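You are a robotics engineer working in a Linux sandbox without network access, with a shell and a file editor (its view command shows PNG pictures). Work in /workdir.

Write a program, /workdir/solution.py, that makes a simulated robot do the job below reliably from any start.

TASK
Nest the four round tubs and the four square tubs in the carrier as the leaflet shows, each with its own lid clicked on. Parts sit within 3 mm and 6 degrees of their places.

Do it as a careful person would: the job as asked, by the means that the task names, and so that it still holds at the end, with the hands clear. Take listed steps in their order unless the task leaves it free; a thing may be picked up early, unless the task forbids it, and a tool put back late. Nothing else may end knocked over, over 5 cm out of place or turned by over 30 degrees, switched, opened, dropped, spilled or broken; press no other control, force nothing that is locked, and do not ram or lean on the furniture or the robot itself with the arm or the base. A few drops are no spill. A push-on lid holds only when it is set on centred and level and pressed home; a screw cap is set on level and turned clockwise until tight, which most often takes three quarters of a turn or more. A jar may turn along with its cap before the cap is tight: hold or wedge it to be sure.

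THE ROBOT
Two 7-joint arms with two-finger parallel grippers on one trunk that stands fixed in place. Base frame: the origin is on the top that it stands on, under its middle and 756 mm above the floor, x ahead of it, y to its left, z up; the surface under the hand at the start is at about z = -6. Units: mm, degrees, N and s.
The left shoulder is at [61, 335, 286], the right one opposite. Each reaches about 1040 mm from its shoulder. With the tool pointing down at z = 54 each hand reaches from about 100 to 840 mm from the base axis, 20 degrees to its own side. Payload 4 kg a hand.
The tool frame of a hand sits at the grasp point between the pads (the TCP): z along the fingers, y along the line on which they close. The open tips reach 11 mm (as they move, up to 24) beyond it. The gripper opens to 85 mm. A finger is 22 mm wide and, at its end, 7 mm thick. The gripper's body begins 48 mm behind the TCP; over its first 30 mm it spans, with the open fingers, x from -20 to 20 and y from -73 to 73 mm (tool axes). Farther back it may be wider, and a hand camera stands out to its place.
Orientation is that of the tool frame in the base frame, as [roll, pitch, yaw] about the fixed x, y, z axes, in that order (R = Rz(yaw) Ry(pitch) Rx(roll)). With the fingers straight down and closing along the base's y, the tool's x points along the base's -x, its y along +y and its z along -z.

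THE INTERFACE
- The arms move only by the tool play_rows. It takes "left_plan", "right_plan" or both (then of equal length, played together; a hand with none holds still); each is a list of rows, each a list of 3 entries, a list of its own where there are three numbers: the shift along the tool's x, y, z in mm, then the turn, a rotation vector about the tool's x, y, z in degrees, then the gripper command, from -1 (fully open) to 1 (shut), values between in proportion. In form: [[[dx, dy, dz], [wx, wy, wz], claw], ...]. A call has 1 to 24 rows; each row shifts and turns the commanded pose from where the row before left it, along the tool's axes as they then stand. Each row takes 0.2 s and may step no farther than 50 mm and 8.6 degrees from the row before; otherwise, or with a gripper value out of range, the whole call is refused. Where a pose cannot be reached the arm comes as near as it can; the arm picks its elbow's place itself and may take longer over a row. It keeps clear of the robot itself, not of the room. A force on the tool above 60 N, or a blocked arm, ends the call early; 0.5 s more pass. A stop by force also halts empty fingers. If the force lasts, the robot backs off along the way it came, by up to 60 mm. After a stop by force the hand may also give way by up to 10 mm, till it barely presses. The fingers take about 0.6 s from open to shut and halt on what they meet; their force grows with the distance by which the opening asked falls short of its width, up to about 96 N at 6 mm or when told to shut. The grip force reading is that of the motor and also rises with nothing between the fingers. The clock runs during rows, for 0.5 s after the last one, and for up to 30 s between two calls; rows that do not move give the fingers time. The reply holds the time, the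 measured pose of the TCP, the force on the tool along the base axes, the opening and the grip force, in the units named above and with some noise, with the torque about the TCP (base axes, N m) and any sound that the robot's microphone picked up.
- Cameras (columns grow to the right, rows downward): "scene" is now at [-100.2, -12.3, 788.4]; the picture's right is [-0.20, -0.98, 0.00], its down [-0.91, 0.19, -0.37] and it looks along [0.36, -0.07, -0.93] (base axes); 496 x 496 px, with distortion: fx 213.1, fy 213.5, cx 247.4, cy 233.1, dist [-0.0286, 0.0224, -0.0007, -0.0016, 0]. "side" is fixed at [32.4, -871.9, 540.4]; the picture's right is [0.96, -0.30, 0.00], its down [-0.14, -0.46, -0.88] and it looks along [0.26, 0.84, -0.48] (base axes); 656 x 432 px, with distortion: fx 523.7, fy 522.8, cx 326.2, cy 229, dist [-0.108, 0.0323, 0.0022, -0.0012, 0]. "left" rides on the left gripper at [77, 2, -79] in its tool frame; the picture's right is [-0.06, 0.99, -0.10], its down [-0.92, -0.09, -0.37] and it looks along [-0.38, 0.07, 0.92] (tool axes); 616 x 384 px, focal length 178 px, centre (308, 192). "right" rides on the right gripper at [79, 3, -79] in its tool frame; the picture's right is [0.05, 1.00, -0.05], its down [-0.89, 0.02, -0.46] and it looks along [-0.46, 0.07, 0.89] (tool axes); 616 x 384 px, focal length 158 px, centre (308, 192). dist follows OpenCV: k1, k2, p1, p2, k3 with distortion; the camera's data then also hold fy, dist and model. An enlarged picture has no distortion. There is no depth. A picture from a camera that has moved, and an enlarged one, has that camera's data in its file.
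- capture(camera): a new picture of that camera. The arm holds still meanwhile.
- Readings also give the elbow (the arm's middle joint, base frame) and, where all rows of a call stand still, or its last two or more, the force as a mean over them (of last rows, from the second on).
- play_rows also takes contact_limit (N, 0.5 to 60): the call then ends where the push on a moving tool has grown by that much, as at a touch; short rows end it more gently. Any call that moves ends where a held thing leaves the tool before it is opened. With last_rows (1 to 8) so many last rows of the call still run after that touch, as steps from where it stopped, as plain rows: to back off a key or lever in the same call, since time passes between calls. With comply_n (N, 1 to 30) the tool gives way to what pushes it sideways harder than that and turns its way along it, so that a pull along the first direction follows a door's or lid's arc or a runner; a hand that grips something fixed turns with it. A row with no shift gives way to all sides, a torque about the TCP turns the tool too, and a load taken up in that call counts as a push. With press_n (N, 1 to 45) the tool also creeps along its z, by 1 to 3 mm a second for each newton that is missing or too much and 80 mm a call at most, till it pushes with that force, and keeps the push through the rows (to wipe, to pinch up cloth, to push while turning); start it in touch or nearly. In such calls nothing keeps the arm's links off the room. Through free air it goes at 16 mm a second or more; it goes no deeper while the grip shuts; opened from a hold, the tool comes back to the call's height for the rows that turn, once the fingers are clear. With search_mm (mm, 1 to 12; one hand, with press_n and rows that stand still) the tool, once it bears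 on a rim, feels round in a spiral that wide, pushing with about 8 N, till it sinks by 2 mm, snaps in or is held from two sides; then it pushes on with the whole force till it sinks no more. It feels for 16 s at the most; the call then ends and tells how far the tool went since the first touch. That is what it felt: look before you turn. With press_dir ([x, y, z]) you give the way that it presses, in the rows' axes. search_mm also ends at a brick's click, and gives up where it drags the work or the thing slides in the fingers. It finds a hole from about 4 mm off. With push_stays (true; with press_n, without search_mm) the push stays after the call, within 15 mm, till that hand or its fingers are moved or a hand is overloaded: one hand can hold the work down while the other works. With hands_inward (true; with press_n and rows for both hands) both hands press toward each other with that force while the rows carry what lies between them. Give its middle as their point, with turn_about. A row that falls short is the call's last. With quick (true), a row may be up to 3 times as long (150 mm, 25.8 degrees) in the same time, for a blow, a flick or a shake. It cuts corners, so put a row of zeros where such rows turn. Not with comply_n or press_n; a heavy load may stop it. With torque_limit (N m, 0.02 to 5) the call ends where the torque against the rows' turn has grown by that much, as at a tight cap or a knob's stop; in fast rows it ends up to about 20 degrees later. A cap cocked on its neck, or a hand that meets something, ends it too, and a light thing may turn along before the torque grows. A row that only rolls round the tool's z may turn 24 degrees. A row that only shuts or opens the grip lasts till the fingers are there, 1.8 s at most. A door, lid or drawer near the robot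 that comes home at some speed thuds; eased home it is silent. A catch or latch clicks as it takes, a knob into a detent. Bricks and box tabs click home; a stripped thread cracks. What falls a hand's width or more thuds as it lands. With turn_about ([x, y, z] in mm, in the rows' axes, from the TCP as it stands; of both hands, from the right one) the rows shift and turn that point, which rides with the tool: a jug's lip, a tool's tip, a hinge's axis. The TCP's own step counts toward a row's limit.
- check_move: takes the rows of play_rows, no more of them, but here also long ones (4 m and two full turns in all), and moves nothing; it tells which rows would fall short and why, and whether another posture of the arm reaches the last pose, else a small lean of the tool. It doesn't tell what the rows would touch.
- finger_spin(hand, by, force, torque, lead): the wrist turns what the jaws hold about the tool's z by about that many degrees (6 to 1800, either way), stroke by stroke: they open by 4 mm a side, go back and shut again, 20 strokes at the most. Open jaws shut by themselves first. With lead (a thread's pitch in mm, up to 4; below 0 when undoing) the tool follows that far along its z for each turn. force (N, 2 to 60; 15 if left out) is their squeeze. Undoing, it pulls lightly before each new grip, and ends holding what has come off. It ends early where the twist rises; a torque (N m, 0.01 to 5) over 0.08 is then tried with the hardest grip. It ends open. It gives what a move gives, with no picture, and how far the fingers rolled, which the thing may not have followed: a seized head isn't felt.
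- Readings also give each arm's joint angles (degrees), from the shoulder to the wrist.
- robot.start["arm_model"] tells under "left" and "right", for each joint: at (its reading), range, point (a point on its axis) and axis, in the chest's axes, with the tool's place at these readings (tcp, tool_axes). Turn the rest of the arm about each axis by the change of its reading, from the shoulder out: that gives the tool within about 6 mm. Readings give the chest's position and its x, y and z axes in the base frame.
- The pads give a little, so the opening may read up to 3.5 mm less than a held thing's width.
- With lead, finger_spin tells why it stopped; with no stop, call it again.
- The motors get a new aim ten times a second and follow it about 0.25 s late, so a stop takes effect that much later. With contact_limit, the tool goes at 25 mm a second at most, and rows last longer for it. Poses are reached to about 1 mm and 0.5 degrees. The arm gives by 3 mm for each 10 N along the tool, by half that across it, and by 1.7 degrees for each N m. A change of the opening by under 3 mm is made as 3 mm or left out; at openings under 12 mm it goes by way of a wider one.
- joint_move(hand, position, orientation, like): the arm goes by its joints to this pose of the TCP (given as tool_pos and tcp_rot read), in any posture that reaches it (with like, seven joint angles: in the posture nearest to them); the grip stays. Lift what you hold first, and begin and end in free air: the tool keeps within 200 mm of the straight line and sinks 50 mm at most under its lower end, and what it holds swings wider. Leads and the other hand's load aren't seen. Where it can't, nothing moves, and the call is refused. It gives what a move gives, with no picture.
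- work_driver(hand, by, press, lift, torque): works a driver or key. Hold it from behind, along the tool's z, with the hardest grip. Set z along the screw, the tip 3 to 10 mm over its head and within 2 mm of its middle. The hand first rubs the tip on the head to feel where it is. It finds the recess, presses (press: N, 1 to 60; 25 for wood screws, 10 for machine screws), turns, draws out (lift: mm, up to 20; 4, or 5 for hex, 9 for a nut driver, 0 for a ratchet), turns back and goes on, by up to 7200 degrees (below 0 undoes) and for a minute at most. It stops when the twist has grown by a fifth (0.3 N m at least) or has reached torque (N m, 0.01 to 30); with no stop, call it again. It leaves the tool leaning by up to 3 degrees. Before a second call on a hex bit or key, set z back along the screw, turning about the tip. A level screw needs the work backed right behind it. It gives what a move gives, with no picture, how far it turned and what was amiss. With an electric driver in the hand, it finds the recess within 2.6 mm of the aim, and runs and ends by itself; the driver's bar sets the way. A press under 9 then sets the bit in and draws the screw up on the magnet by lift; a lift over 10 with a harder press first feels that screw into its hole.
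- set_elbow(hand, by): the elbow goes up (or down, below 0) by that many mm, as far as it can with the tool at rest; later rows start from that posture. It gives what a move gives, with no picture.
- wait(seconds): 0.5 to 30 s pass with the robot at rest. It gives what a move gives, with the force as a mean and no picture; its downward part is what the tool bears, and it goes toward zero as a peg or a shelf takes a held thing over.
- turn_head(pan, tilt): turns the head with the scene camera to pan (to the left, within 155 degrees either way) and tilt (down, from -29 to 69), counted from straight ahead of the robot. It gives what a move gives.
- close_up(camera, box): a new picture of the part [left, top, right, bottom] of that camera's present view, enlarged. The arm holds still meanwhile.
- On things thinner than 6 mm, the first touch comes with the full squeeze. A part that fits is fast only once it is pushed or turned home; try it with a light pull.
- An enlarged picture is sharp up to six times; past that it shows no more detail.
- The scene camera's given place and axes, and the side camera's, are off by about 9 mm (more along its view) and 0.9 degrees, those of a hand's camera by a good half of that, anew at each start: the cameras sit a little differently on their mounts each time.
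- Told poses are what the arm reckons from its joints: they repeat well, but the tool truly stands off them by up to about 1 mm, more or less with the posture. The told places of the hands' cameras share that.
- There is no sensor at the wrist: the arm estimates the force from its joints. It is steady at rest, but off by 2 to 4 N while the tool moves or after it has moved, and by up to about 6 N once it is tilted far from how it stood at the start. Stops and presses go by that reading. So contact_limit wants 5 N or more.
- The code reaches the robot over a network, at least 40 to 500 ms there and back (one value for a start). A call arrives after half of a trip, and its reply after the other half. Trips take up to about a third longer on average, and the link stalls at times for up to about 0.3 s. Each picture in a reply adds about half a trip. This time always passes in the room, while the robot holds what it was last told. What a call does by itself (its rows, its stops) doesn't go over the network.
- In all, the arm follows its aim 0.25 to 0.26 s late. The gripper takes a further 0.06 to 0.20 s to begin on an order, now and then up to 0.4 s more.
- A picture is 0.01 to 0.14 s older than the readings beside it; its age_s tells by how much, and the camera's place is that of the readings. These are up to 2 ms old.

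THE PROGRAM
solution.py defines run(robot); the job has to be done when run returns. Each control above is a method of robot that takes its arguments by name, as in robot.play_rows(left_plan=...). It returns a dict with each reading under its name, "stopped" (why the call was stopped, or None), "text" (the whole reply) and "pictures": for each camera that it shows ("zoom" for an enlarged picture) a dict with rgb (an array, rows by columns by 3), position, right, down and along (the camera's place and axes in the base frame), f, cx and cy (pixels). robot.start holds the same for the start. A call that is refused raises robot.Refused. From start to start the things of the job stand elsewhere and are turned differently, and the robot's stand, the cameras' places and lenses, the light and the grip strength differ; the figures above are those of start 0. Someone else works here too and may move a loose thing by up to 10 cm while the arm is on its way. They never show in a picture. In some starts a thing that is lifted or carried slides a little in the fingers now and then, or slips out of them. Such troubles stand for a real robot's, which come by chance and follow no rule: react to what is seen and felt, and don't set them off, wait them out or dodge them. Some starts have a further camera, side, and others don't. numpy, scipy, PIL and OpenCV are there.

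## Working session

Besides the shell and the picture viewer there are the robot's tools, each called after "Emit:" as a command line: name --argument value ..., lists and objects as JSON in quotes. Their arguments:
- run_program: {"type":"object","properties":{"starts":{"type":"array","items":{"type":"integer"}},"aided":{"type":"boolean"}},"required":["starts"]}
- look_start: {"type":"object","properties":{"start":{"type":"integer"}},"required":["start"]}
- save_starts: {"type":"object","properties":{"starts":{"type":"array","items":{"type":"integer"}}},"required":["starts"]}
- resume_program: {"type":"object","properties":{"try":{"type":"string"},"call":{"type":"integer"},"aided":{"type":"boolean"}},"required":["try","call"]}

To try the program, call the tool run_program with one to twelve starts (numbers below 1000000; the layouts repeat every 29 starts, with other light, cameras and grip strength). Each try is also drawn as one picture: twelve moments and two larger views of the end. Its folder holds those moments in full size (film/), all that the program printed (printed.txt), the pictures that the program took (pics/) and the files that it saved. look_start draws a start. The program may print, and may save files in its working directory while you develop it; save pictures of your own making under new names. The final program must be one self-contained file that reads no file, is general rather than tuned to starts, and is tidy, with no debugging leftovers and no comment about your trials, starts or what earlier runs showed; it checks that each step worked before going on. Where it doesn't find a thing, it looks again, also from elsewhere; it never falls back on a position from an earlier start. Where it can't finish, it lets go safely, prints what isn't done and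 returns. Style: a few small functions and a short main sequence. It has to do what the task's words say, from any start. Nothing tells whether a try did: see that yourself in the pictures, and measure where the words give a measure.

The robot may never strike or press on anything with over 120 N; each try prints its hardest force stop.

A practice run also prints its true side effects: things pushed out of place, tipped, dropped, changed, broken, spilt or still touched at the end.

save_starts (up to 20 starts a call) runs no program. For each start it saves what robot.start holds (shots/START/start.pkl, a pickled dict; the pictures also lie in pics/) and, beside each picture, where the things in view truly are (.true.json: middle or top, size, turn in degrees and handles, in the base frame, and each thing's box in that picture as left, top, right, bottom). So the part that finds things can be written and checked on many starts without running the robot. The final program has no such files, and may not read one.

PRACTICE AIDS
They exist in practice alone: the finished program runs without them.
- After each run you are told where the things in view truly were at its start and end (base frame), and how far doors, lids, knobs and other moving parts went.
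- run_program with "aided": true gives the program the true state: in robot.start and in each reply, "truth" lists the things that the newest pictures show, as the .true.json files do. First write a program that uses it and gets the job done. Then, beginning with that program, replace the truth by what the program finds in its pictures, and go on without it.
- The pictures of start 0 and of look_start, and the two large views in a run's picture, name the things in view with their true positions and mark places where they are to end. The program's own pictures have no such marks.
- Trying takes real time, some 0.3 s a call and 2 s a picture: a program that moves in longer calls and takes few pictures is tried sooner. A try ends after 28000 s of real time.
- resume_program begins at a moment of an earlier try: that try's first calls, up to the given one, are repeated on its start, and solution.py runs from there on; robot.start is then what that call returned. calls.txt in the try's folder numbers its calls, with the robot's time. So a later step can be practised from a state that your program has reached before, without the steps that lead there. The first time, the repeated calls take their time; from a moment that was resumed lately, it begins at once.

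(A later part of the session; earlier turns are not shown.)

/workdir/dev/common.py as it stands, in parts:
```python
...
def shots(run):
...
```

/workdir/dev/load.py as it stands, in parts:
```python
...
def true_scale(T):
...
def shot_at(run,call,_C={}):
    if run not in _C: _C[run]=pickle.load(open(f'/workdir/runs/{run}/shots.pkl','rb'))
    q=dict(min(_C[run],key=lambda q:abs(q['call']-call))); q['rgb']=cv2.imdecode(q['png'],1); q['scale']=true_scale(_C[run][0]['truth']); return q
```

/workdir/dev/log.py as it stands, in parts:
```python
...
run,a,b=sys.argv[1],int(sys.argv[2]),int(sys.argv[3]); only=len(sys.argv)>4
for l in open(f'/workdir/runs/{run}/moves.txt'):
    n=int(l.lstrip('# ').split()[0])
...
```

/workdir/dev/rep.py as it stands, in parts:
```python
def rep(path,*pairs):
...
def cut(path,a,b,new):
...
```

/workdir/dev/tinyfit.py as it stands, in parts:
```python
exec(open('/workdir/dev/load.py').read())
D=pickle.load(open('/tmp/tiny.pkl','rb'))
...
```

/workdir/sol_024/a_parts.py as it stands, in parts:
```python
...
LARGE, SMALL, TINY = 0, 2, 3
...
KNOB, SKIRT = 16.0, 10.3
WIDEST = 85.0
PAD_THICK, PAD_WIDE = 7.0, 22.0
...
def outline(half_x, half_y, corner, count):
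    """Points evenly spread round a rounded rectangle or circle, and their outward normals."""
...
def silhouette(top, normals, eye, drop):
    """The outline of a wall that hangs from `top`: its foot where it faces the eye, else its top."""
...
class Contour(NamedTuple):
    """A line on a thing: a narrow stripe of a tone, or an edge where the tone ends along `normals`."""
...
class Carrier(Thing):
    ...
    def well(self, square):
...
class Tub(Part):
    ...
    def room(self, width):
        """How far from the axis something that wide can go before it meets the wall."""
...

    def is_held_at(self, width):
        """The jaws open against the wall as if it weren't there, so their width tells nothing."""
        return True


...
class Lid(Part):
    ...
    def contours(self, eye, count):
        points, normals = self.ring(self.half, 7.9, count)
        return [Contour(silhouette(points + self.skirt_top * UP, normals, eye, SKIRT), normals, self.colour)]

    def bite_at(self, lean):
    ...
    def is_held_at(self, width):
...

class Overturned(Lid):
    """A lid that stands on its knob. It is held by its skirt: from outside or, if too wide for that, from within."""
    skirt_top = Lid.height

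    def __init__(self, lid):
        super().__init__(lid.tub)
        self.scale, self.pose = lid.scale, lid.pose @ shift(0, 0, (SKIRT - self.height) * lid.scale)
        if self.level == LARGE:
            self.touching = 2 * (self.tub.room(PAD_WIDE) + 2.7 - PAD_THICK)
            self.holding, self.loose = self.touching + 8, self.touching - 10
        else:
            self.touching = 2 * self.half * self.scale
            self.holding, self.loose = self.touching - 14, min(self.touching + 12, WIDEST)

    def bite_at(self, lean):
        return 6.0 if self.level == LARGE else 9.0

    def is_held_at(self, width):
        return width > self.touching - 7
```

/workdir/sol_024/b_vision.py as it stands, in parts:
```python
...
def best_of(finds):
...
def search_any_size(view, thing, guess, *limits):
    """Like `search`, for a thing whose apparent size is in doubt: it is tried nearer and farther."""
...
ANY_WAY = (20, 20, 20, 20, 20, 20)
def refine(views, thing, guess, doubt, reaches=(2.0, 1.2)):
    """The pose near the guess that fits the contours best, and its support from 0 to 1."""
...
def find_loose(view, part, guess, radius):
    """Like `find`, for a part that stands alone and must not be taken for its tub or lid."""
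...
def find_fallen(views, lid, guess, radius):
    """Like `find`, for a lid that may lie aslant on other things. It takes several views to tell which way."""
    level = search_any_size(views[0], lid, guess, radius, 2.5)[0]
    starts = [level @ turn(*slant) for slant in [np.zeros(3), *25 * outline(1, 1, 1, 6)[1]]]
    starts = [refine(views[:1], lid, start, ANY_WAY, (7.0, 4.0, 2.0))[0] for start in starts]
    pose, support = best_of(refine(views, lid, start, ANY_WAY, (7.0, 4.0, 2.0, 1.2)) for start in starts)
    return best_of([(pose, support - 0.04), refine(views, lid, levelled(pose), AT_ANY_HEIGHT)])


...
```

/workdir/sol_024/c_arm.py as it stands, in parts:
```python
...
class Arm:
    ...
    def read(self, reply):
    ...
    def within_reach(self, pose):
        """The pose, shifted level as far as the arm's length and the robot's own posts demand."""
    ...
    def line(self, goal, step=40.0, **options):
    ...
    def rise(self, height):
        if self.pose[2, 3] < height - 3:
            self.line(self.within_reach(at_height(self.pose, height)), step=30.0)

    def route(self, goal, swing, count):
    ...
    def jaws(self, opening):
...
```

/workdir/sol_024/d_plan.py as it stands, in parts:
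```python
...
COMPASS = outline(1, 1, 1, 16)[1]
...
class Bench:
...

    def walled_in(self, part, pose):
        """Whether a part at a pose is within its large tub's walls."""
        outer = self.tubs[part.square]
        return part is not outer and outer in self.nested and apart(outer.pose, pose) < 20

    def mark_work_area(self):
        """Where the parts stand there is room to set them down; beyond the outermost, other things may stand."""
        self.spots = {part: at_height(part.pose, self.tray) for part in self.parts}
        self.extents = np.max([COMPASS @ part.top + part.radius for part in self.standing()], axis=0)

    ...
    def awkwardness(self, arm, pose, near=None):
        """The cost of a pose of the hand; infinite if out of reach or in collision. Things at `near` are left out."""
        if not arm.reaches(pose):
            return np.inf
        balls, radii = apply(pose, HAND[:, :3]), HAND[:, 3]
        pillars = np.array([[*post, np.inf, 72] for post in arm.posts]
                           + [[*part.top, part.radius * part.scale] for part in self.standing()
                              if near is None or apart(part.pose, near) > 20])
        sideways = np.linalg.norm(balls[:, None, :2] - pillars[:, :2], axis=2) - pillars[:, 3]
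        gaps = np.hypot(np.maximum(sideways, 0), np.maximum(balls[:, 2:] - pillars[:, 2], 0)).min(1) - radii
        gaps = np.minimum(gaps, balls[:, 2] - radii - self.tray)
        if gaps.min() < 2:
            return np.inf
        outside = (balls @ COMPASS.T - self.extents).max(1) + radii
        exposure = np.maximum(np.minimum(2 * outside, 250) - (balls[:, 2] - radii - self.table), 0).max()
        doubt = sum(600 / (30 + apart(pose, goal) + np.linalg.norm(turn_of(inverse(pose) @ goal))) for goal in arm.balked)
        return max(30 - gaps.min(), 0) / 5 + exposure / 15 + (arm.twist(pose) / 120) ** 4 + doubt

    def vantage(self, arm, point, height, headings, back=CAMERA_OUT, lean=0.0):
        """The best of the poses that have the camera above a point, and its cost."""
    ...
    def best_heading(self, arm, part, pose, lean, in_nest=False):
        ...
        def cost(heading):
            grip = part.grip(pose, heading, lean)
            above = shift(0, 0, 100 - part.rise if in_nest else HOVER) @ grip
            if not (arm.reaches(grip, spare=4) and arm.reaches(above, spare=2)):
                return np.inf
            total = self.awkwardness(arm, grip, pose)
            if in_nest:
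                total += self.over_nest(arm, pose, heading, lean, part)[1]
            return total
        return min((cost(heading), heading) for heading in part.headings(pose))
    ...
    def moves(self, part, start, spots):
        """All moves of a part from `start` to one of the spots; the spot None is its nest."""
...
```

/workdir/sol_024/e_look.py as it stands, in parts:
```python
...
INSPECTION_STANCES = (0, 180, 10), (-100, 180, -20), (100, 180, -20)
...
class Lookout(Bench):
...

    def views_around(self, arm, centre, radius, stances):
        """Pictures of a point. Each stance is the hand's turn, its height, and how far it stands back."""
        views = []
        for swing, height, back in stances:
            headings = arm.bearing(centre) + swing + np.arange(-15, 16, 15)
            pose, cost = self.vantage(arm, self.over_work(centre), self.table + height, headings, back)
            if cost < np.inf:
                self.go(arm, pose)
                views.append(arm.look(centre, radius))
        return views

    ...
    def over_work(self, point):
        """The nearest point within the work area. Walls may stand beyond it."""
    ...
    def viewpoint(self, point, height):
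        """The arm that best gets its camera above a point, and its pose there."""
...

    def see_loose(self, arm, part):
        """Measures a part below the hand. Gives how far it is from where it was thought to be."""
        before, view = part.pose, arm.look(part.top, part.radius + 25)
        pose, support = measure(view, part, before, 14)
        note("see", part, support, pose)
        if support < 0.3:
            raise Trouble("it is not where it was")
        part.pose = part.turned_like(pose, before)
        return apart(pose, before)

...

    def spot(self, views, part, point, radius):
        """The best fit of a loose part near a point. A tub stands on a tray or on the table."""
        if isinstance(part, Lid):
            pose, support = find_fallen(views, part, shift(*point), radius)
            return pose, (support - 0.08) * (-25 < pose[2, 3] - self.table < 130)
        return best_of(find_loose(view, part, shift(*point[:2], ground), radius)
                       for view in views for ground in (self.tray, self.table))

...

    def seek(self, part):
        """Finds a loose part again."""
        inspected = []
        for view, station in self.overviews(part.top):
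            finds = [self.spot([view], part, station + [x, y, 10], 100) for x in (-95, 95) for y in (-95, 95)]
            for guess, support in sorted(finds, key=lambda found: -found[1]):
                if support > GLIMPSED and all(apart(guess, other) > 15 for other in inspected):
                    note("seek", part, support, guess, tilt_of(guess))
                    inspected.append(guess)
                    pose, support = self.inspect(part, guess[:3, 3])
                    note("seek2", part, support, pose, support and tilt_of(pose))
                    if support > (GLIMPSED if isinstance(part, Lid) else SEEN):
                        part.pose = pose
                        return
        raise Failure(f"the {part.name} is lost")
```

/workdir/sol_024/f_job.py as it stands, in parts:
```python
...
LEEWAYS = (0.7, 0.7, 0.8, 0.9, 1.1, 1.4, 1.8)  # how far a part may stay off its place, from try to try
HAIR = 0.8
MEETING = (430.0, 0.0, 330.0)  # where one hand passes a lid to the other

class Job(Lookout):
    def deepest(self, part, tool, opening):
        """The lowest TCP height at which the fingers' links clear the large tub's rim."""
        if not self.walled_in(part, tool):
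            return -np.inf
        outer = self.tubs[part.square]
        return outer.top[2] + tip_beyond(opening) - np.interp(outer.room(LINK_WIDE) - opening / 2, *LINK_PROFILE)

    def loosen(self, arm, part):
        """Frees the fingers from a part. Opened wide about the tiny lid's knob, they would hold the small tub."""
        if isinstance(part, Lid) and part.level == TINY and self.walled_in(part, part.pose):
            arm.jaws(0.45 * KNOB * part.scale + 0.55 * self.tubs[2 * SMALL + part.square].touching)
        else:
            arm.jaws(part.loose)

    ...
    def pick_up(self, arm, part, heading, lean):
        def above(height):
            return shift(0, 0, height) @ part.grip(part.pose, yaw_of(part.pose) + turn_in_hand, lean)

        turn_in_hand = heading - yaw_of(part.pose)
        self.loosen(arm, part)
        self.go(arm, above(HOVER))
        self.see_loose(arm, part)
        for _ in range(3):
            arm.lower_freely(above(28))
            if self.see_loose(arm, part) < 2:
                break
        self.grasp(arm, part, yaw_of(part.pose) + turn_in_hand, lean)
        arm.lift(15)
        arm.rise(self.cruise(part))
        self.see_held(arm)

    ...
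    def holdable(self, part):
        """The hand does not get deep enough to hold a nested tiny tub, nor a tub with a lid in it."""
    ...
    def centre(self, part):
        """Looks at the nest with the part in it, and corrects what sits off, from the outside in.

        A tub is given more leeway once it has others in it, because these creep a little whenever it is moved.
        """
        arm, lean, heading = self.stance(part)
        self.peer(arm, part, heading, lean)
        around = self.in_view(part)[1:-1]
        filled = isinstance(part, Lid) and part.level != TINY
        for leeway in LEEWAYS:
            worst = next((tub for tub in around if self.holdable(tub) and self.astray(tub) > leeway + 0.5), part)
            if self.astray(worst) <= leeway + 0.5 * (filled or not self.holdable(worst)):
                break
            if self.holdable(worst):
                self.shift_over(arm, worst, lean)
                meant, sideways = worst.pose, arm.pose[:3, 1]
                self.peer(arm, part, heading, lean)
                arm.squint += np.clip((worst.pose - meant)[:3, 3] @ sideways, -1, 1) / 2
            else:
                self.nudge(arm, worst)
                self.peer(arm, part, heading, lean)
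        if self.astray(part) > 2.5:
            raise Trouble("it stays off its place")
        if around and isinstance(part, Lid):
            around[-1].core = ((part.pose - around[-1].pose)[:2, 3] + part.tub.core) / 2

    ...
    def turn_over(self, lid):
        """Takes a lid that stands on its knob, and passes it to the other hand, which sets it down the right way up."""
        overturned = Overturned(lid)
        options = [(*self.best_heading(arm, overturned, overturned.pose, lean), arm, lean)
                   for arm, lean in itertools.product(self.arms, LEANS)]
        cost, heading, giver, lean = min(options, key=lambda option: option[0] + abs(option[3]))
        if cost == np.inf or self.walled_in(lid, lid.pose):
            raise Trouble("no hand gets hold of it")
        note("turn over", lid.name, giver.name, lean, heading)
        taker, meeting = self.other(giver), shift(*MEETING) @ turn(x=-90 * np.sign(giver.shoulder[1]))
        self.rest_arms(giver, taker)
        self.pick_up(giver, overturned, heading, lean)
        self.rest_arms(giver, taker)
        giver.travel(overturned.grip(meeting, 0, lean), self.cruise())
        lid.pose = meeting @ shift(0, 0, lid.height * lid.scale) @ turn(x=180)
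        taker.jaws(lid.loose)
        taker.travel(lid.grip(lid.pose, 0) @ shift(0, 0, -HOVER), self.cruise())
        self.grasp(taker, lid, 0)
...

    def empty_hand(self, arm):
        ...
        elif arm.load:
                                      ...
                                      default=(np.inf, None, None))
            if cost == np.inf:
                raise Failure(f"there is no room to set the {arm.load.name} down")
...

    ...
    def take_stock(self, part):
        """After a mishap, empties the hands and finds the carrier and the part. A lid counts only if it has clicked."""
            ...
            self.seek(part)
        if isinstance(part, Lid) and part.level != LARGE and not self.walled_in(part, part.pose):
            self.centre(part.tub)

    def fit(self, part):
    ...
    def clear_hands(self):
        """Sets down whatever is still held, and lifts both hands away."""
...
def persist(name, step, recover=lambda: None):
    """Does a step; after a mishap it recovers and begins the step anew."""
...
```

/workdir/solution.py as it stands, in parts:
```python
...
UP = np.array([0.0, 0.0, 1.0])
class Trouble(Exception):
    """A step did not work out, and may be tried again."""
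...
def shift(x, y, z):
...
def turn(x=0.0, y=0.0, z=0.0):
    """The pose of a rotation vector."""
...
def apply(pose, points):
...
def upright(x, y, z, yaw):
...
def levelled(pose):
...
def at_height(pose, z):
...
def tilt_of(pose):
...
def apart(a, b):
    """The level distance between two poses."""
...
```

```bash
cd /workdir && grep -n "walled_in" sol/*.py; cat > /tmp/e.py <<'E'
from rep import *
rep('a_parts.py','''        return [Contour(silhouette(points + self.skirt_top * UP, normals, eye, SKIRT), normals, self.colour)]
''','''        near, drop = (self.skirt_top, SKIRT) if eye[2] > self.skirt_top else (self.skirt_top - SKIRT, -SKIRT)
        return [Contour(silhouette(points + near * UP, normals, eye, drop), normals, self.colour)]
''')
cut('a_parts.py','class Overturned(Lid):','    def is_held_at(self, width):\n        return width >','''class Overturned(Lid):
    """A lid with its hollow side up. It is held by its skirt: from within if it is large or walled in."""
    skirt_top = Lid.height

    def __init__(self, lid, walled_in):
        super().__init__(lid.tub)
        self.scale, self.pose = lid.scale, lid.pose @ shift(0, 0, (SKIRT - self.height) * lid.scale)
        if self.level == LARGE or walled_in:
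            self.touching = 2 * (self.tub.room(PAD_WIDE) + 2.7 - PAD_THICK)
            self.holding, self.loose, self.bite = self.touching + 8, self.touching - 10, 6.0
        else:
            self.touching = 2 * self.half * self.scale
            self.holding, self.loose, self.bite = self.touching - 14, min(self.touching + 12, WIDEST), 9.0

    def bite_at(self, lean):
        return self.bite

''')
rep('b_vision.py','''    starts = [level @ turn(*slant) for slant in [np.zeros(3), *25 * outline(1, 1, 1, 6)[1]]]
    starts = [refine(views[:1], lid, start, ANY_WAY, (7.0, 4.0, 2.0))[0] for start in starts]
''','''    ways = outline(1, 1, 1, 6)[1]
    starts = [level @ turn(*slant) for slant in [np.zeros(3), *25 * ways]]
    starts = [guess] + [refine(views[:1], lid, start, ANY_WAY, (7.0, 4.0, 2.0))[0] for start in starts]
''')
rep('c_arm.py','''        if self.pose[2, 3] < height - 3:
            self.line(self.within_reach(at_height(self.pose, height)), step=30.0)
''','''        for _ in range(3):
            if self.pose[2, 3] < height - 3:
                self.line(self.within_reach(at_height(self.pose, height)), step=30.0)
''')
cut('d_plan.py','    def walled_in(','    def mark_work_area','''    def walls_around(self, pose, part=None):
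        """The nested large tub that stands about a pose, unless it is the part itself."""
        return next((tub for tub in self.tubs[:2]
                     if tub is not part and tub in self.nested and apart(tub.pose, pose) < 22), None)

''')
rep('d_plan.py','''            total = self.awkwardness(arm, grip, pose)
''','''            total = self.awkwardness(arm, grip, pose)
            if self.walls_around(pose, part) and part.level != LARGE:
                total += 180 - tilt_of(grip)
''','apart(part.pose, near) > 20','apart(part.pose, near) > 22')
rep('f_job.py','''        if not self.walled_in(part, tool):
            return -np.inf
        outer = self.tubs[part.square]
''','''        outer = self.walls_around(tool, part)
        if not outer:
            return -np.inf
''','''        if isinstance(part, Lid) and part.level == TINY and self.walled_in(part, part.pose):
            arm.jaws(0.45 * KNOB * part.scale + 0.55 * self.tubs[2 * SMALL + part.square].touching)
''','''        outer = self.walls_around(part.pose)
        if outer and type(part) is Lid and part.level == TINY:
            arm.jaws(0.45 * KNOB * part.scale + 0.55 * self.tubs[2 * SMALL + outer.square].touching)
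''','Overturned(lid)','Overturned(lid, self.walls_around(lid.pose))','if cost == np.inf or self.walled_in(lid, lid.pose):','if cost == np.inf:',
'not self.walled_in(part, part.pose):','apart(part.pose, part.tub.pose) > 70:',
'''        filled = isinstance(part, Lid) and part.level != TINY
        for leeway in LEEWAYS:
''','''        for leeway in FILLED_LEEWAYS if isinstance(part, Lid) and part.level != TINY else LEEWAYS:
''','leeway + 0.5 * (filled or not self.holdable(worst))','leeway + (0 if self.holdable(worst) else 0.5)',
'HAIR = 0.8\n','FILLED_LEEWAYS = (0.9, 1.2, 1.5, 1.8, 2.1)\nHAIR = 0.8\n')
cut('e_look.py','    def spot(','    def seek(self','''    def spot(self, views, part, guess, radius):
        """The best fit of a loose part near a guess. A tub stands on a tray or on the table."""
        if isinstance(part, Lid):
            pose, support = find_fallen(views, part, guess, radius)
            return pose, (support - 0.08) * (-25 < pose[2, 3] - self.table < 130)
        return best_of(find_loose(view, part, at_height(guess, ground), radius)
                       for view in views for ground in (self.tray, self.table))

    def inspect(self, part, guess):
        """Looks from three sides at what may be the part, and toward its face if it is aslant. Gives the best fit."""
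        arm, top = self.viewpoint(guess[:3, 3], 180)[0], apply(guess, (part.height - 12) * UP)
        views = arm and self.views_around(arm, top, part.radius + 40, INSPECTION_STANCES, 90 * guess[:3, 2])
        return self.spot(views, part, guess, 30) if views else (None, 0.0)

''')
rep('e_look.py','self.spot([view], part, station + [x, y, 10], 100) for x in (-95, 95) for y in (-95, 95)]','self.spot([view], part, shift(*station + [x, y, 10]), 100)\n                     for x in (-95, 95) for y in (-95, 95)]',
'self.inspect(part, guess[:3, 3])','self.inspect(part, guess)',
'def views_around(self, arm, centre, radius, stances):','def views_around(self, arm, centre, radius, stances, aside=0.0):',
'            pose, cost = self.vantage(arm, self.over_work(centre), self','            pose, cost = self.vantage(arm, self.over_work(centre + aside), self')
rep('b_vision.py','''    level = search_any_size(views[0], lid, guess, radius, 2.5)[0]
    ways = outline(1, 1, 1, 6)[1]
    starts = [level @ turn(*slant) for slant in [np.zeros(3), *25 * ways]]
''','''    level = search_any_size(views[0], lid, levelled(guess), radius, 2.5)[0]
    starts = [level @ turn(*slant) for slant in [np.zeros(3), *25 * outline(1, 1, 1, 6)[1]]]
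''')
E
PYTHONPATH=dev python3 /tmp/e.py; cat dev/exp.sh; cat > exp/resume.py <<'E'


# ================= resume experiment (practice only): rebuilds the job's state from the truth and goes on after a slip
def _run(robot):
    job=Job(robot); T=dict(robot.truth); c=T['tub carrier']; key=min(CASES,key=lambda k:np.hypot(*(np.array(CASES[k]['truth']['tub carrier']['centre'][:2])-c['centre'][:2]))); K=CASES[key]; T=K['truth']; sc=K['scale']
    for th in [job.carrier]+job.parts:
        th.scale=sc; t=T.get('tub carrier' if th.name=='carrier' else th.name)
        th.pose=upright(*t['centre'][:2],t['centre'][2]-th.height*sc/2,t['yaw']) if t else upright(*K['last'][:2],K['last'][2]-th.height*sc/2,0)
    job.table=job.carrier.pose[2,3]; job.tray=job.table+21
    for a in job.arms: a.camera_error=np.array(K['err'][a.name])
    job.spots={p:upright(*K['first'][p.name][:2],job.tray,K['first'][p.name][2]) for p in job.parts if p.name in K['first']}
    job.extents=np.max([COMPASS@s[:3,3]+45 for s in job.spots.values()],axis=0)
    part=next(p for p in job.parts if p.name==K['part'])
    job.nested=[p for p in job.parts if p is not part and apart(p.pose,job.carrier.well(p.square))<6]; job.done=list(job.nested)
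    first=[1]
    def step():
        if first: first.pop(); raise Trouble('resumed')
        job.fit(part)
    try: persist(part.name,step,lambda:job.take_stock(part))
    except Failure as f: print('Stopped',f)
    job.clear_hands()
E
cat > dev/resume.py <<'E'
# resume.py RUN:call ... builds solution.py for resume_program at these moments
exec(open('/workdir/dev/load.py').read())
import subprocess
C={}
for a in sys.argv[1:]:
    run,c=a.split(':'); S=pickle.load(open(f'/workdir/runs/{run}/shots.pkl','rb')); q=next(q for q in S if q['call']>int(c)); F=next(q for q in S if 'see_loose' in q['stack'])['truth']
    last=[l for l in open(f'/workdir/runs/{run}/moves.txt') if 'survey large square lid' in l][-1]
    C[a]=dict(truth={n:{k:t[k] for k in('centre','yaw')} for n,t in q['truth'].items()},scale=float(true_scale(S[0]['truth'])),part=q['part'],last=eval(last.split(' at')[1].split()[0]),
              first={n:t['centre'][:2]+[t['yaw']] for n,t in F.items()},err={h:[q for q in S if q['hand']==h][-1]['error'].tolist() for h in('left','right')})
subprocess.run('cd /workdir; dev/exp.sh resume',shell=True); open('/workdir/solution.py','a').write('\nCASES='+repr(C)+'\n')
E
python3 dev/resume.py 024_start40:664 022_start12:993 022_start9:570; sed -n '662,666p' runs/024_start40/calls.txt | cut -c1-120
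```

```text
sol/d_plan.py:44:    def walled_in(self, part, pose):
sol/f_job.py:14:        if not self.walled_in(part, tool):
sol/f_job.py:21:        if isinstance(part, Lid) and part.level == TINY and self.walled_in(part, part.pose):
sol/f_job.py:224:        if cost == np.inf or self.walled_in(lid, lid.pose):
sol/f_job.py:277:        if isinstance(part, Lid) and part.level != LARGE and not self.walled_in(part, part.pose):
#!/bin/sh
cd /workdir; cat sol/*.py exp/base.py exp/$1.py dev/hook.py > solution.py; python3 -m py_compile solution.py && echo built $1
built resume
662 824.4 s close_up
663 825.4 s play_rows
664 827.3 s play_rows
665 828.5 s play_rows
666 830.7 s play_rows
```

Emit:
resume_program --try "024_start40" --call 665 --aided true

```text
start 40: the program ran to its end; ended at 964 s after 77 calls; force stops 0; side effects: none; picture: runs/025_start40/film.png
truly, at the start (base frame, mm): tub carrier middle [348.0, 14.0, 8.0], turned -90.0 degrees; tiny round tub middle [312.0, 440.0, 30.0], turned 117.0 degrees; small round tub middle [445.0, -173.0, 39.0], turned -76.0 degrees; medium round tub middle [365.0, -175.0, 48.0], turned 140.0 degrees; large round tub middle [243.0, 237.0, 57.0], turned 46.0 degrees; tiny square tub middle [357.0, -374.0, 30.0], turned 102.0 degrees; small square tub middle [418.0, 233.0, 39.0], turned -61.0 degrees; medium square tub middle [330.0, 242.0, 48.0], turned 1.0 degrees; large square tub middle [244.0, -194.0, 57.0], turned -15.0 degrees; tiny round lid middle [440.0, -343.0, 27.0], turned 44.0 degrees; small round lid middle [452.0, -259.0, 27.0], turned 155.0 degrees; medium round lid middle [343.0, 331.0, 27.0], turned 1.0 degrees; large round lid middle [226.0, -323.0, 27.0], turned 156.0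 degrees; tiny square lid middle [412.0, 435.0, 27.0], turned -99.0 degrees; small square lid middle [429.0, 334.0, 27.0], turned -122.0 degrees; medium square lid middle [348.0, -292.0, 27.0], turned -173.0 degrees
truly, at the end (base frame, mm): tub carrier middle [348.0, 14.0, 8.0], turned -90.0 degrees; tiny round tub middle [349.0, 70.0, 22.0], turned -134.0 degrees; small round tub middle [348.0, 69.0, 28.0], turned -16.0 degrees; medium round tub middle [349.0, 69.0, 34.0], turned 170.0 degrees; large round tub middle [349.0, 69.0, 41.0], turned 31.0 degrees; tiny square tub middle [348.0, -40.0, 22.0], turned 89.0 degrees; small square tub middle [348.0, -41.0, 28.0], turned 180.0 degrees; medium square tub middle [349.0, -41.0, 34.0], turned -90.0 degrees; large square tub middle [349.0, -41.0, 41.0], turned 0.0 degrees; tiny round lid middle [349.0, 70.0, 38.0], turned 43.0 degrees; small round lid middle [348.0, 69.0, 53.0], turned 169.0 degrees; medium round lid middle [343.0, 331.0, 27.0], turned 1.0 degrees; large round lid middle [226.0, -323.0, 27.0], turned 156.0 degrees; tiny square lid middle [348.0, -40.0, 38.0], turned -91.0 degrees; small square lid middle [348.0, -41.0, 53.0], turned 180.0 degrees; medium square lid middle [375.0, -93.0, 30.0], turned 180.0 degrees
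calibration: the carrier is not to be seen
calibration: the carrier is not to be seen
calibration: the carrier is not to be seen
calibration: the carrier is not to be seen
calibration: the carrier is not to be seen
calibration: the carrier is not to be seen
Stopped, calibration: too many mishaps. Not done: large round tub, large square tub, medium round tub, medium square tub, small round tub, small square tub, tiny round tub, tiny square tub, tiny square lid, tiny round lid, small square lid, small round lid, medium square lid, medium round lid, large square lid, large round lid
END 1.1 410.0z-57 1.1 262.6z-41 0.6 0.6 1.9 1.9 1.1 1.1 59.1z-38 0.6 0.6 0.4 0.4
real 167 cpu 40 pics 38
```

```bash
cd /workdir && ls && cat exp/resume.py && cat dev/resume.py && cat dev/build.sh && wc -l sol/*.py
```

```text
__pycache__
dev
exp
pics
runs
shots
sol
sol_017
sol_018
sol_024
solution.py
start0
view


# ================= resume experiment (practice only): rebuilds the job's state from the truth and goes on after a slip
def _run(robot):
    job=Job(robot); T=dict(robot.truth); c=T['tub carrier']; key=min(CASES,key=lambda k:np.hypot(*(np.array(CASES[k]['truth']['tub carrier']['centre'][:2])-c['centre'][:2]))); K=CASES[key]; T=K['truth']; sc=K['scale']
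    for th in [job.carrier]+job.parts:
        th.scale=sc; t=T.get('tub carrier' if th.name=='carrier' else th.name)
        th.pose=upright(*t['centre'][:2],t['centre'][2]-th.height*sc/2,t['yaw']) if t else upright(*K['last'][:2],K['last'][2]-th.height*sc/2,0)
    job.table=job.carrier.pose[2,3]; job.tray=job.table+21
    for a in job.arms: a.camera_error=np.array(K['err'][a.name])
    job.spots={p:upright(*K['first'][p.name][:2],job.tray,K['first'][p.name][2]) for p in job.parts if p.name in K['first']}
    job.extents=np.max([COMPASS@s[:3,3]+45 for s in job.spots.values()],axis=0)
    part=next(p for p in job.parts if p.name==K['part'])
    job.nested=[p for p in job.parts if p is not part and apart(p.pose,job.carrier.well(p.square))<6]; job.done=list(job.nested)
    first=[1]
    def step():
        if first: first.pop(); raise Trouble('resumed')
        job.fit(part)
    try: persist(part.name,step,lambda:job.take_stock(part))
    except Failure as f: print('Stopped',f)
    job.clear_hands()
# resume.py RUN:call ... builds solution.py for resume_program at these moments
exec(open('/workdir/dev/load.py').read())
import subprocess
C={}
for a in sys.argv[1:]:
    run,c=a.split(':'); S=pickle.load(open(f'/workdir/runs/{run}/shots.pkl','rb')); q=next(q for q in S if q['call']>int(c)); F=next(q for q in S if 'see_loose' in q['stack'])['truth']
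    last=[l for l in open(f'/workdir/runs/{run}/moves.txt') if 'survey large square lid' in l][-1]
    C[a]=dict(truth={n:{k:t[k] for k in('centre','yaw')} for n,t in q['truth'].items()},scale=float(true_scale(S[0]['truth'])),part=q['part'],last=eval(last.split(' at')[1].split()[0]),
              first={n:t['centre'][:2]+[t['yaw']] for n,t in F.items()},err={h:[q for q in S if q['hand']==h][-1]['error'].tolist() for h in('left','right')})
subprocess.run('cd /workdir; dev/exp.sh resume',shell=True); open('/workdir/solution.py','a').write('\nCASES='+repr(C)+'\n')
#!/bin/sh
# dev build: with recorder and notes. "final": without.
cd /workdir
if [ "$1" = final ]; then cat sol/*.py | grep -v '^ *note(' > solution.py; else cat sol/*.py dev/hook.py > solution.py; fi
python3 -m py_compile solution.py && wc -l solution.py
  109 sol/a_base.py
  205 sol/a_parts.py
  249 sol/b_vision.py
  242 sol/c_arm.py
  190 sol/d_plan.py
  251 sol/e_look.py
  332 sol/f_job.py
 1578 total
```

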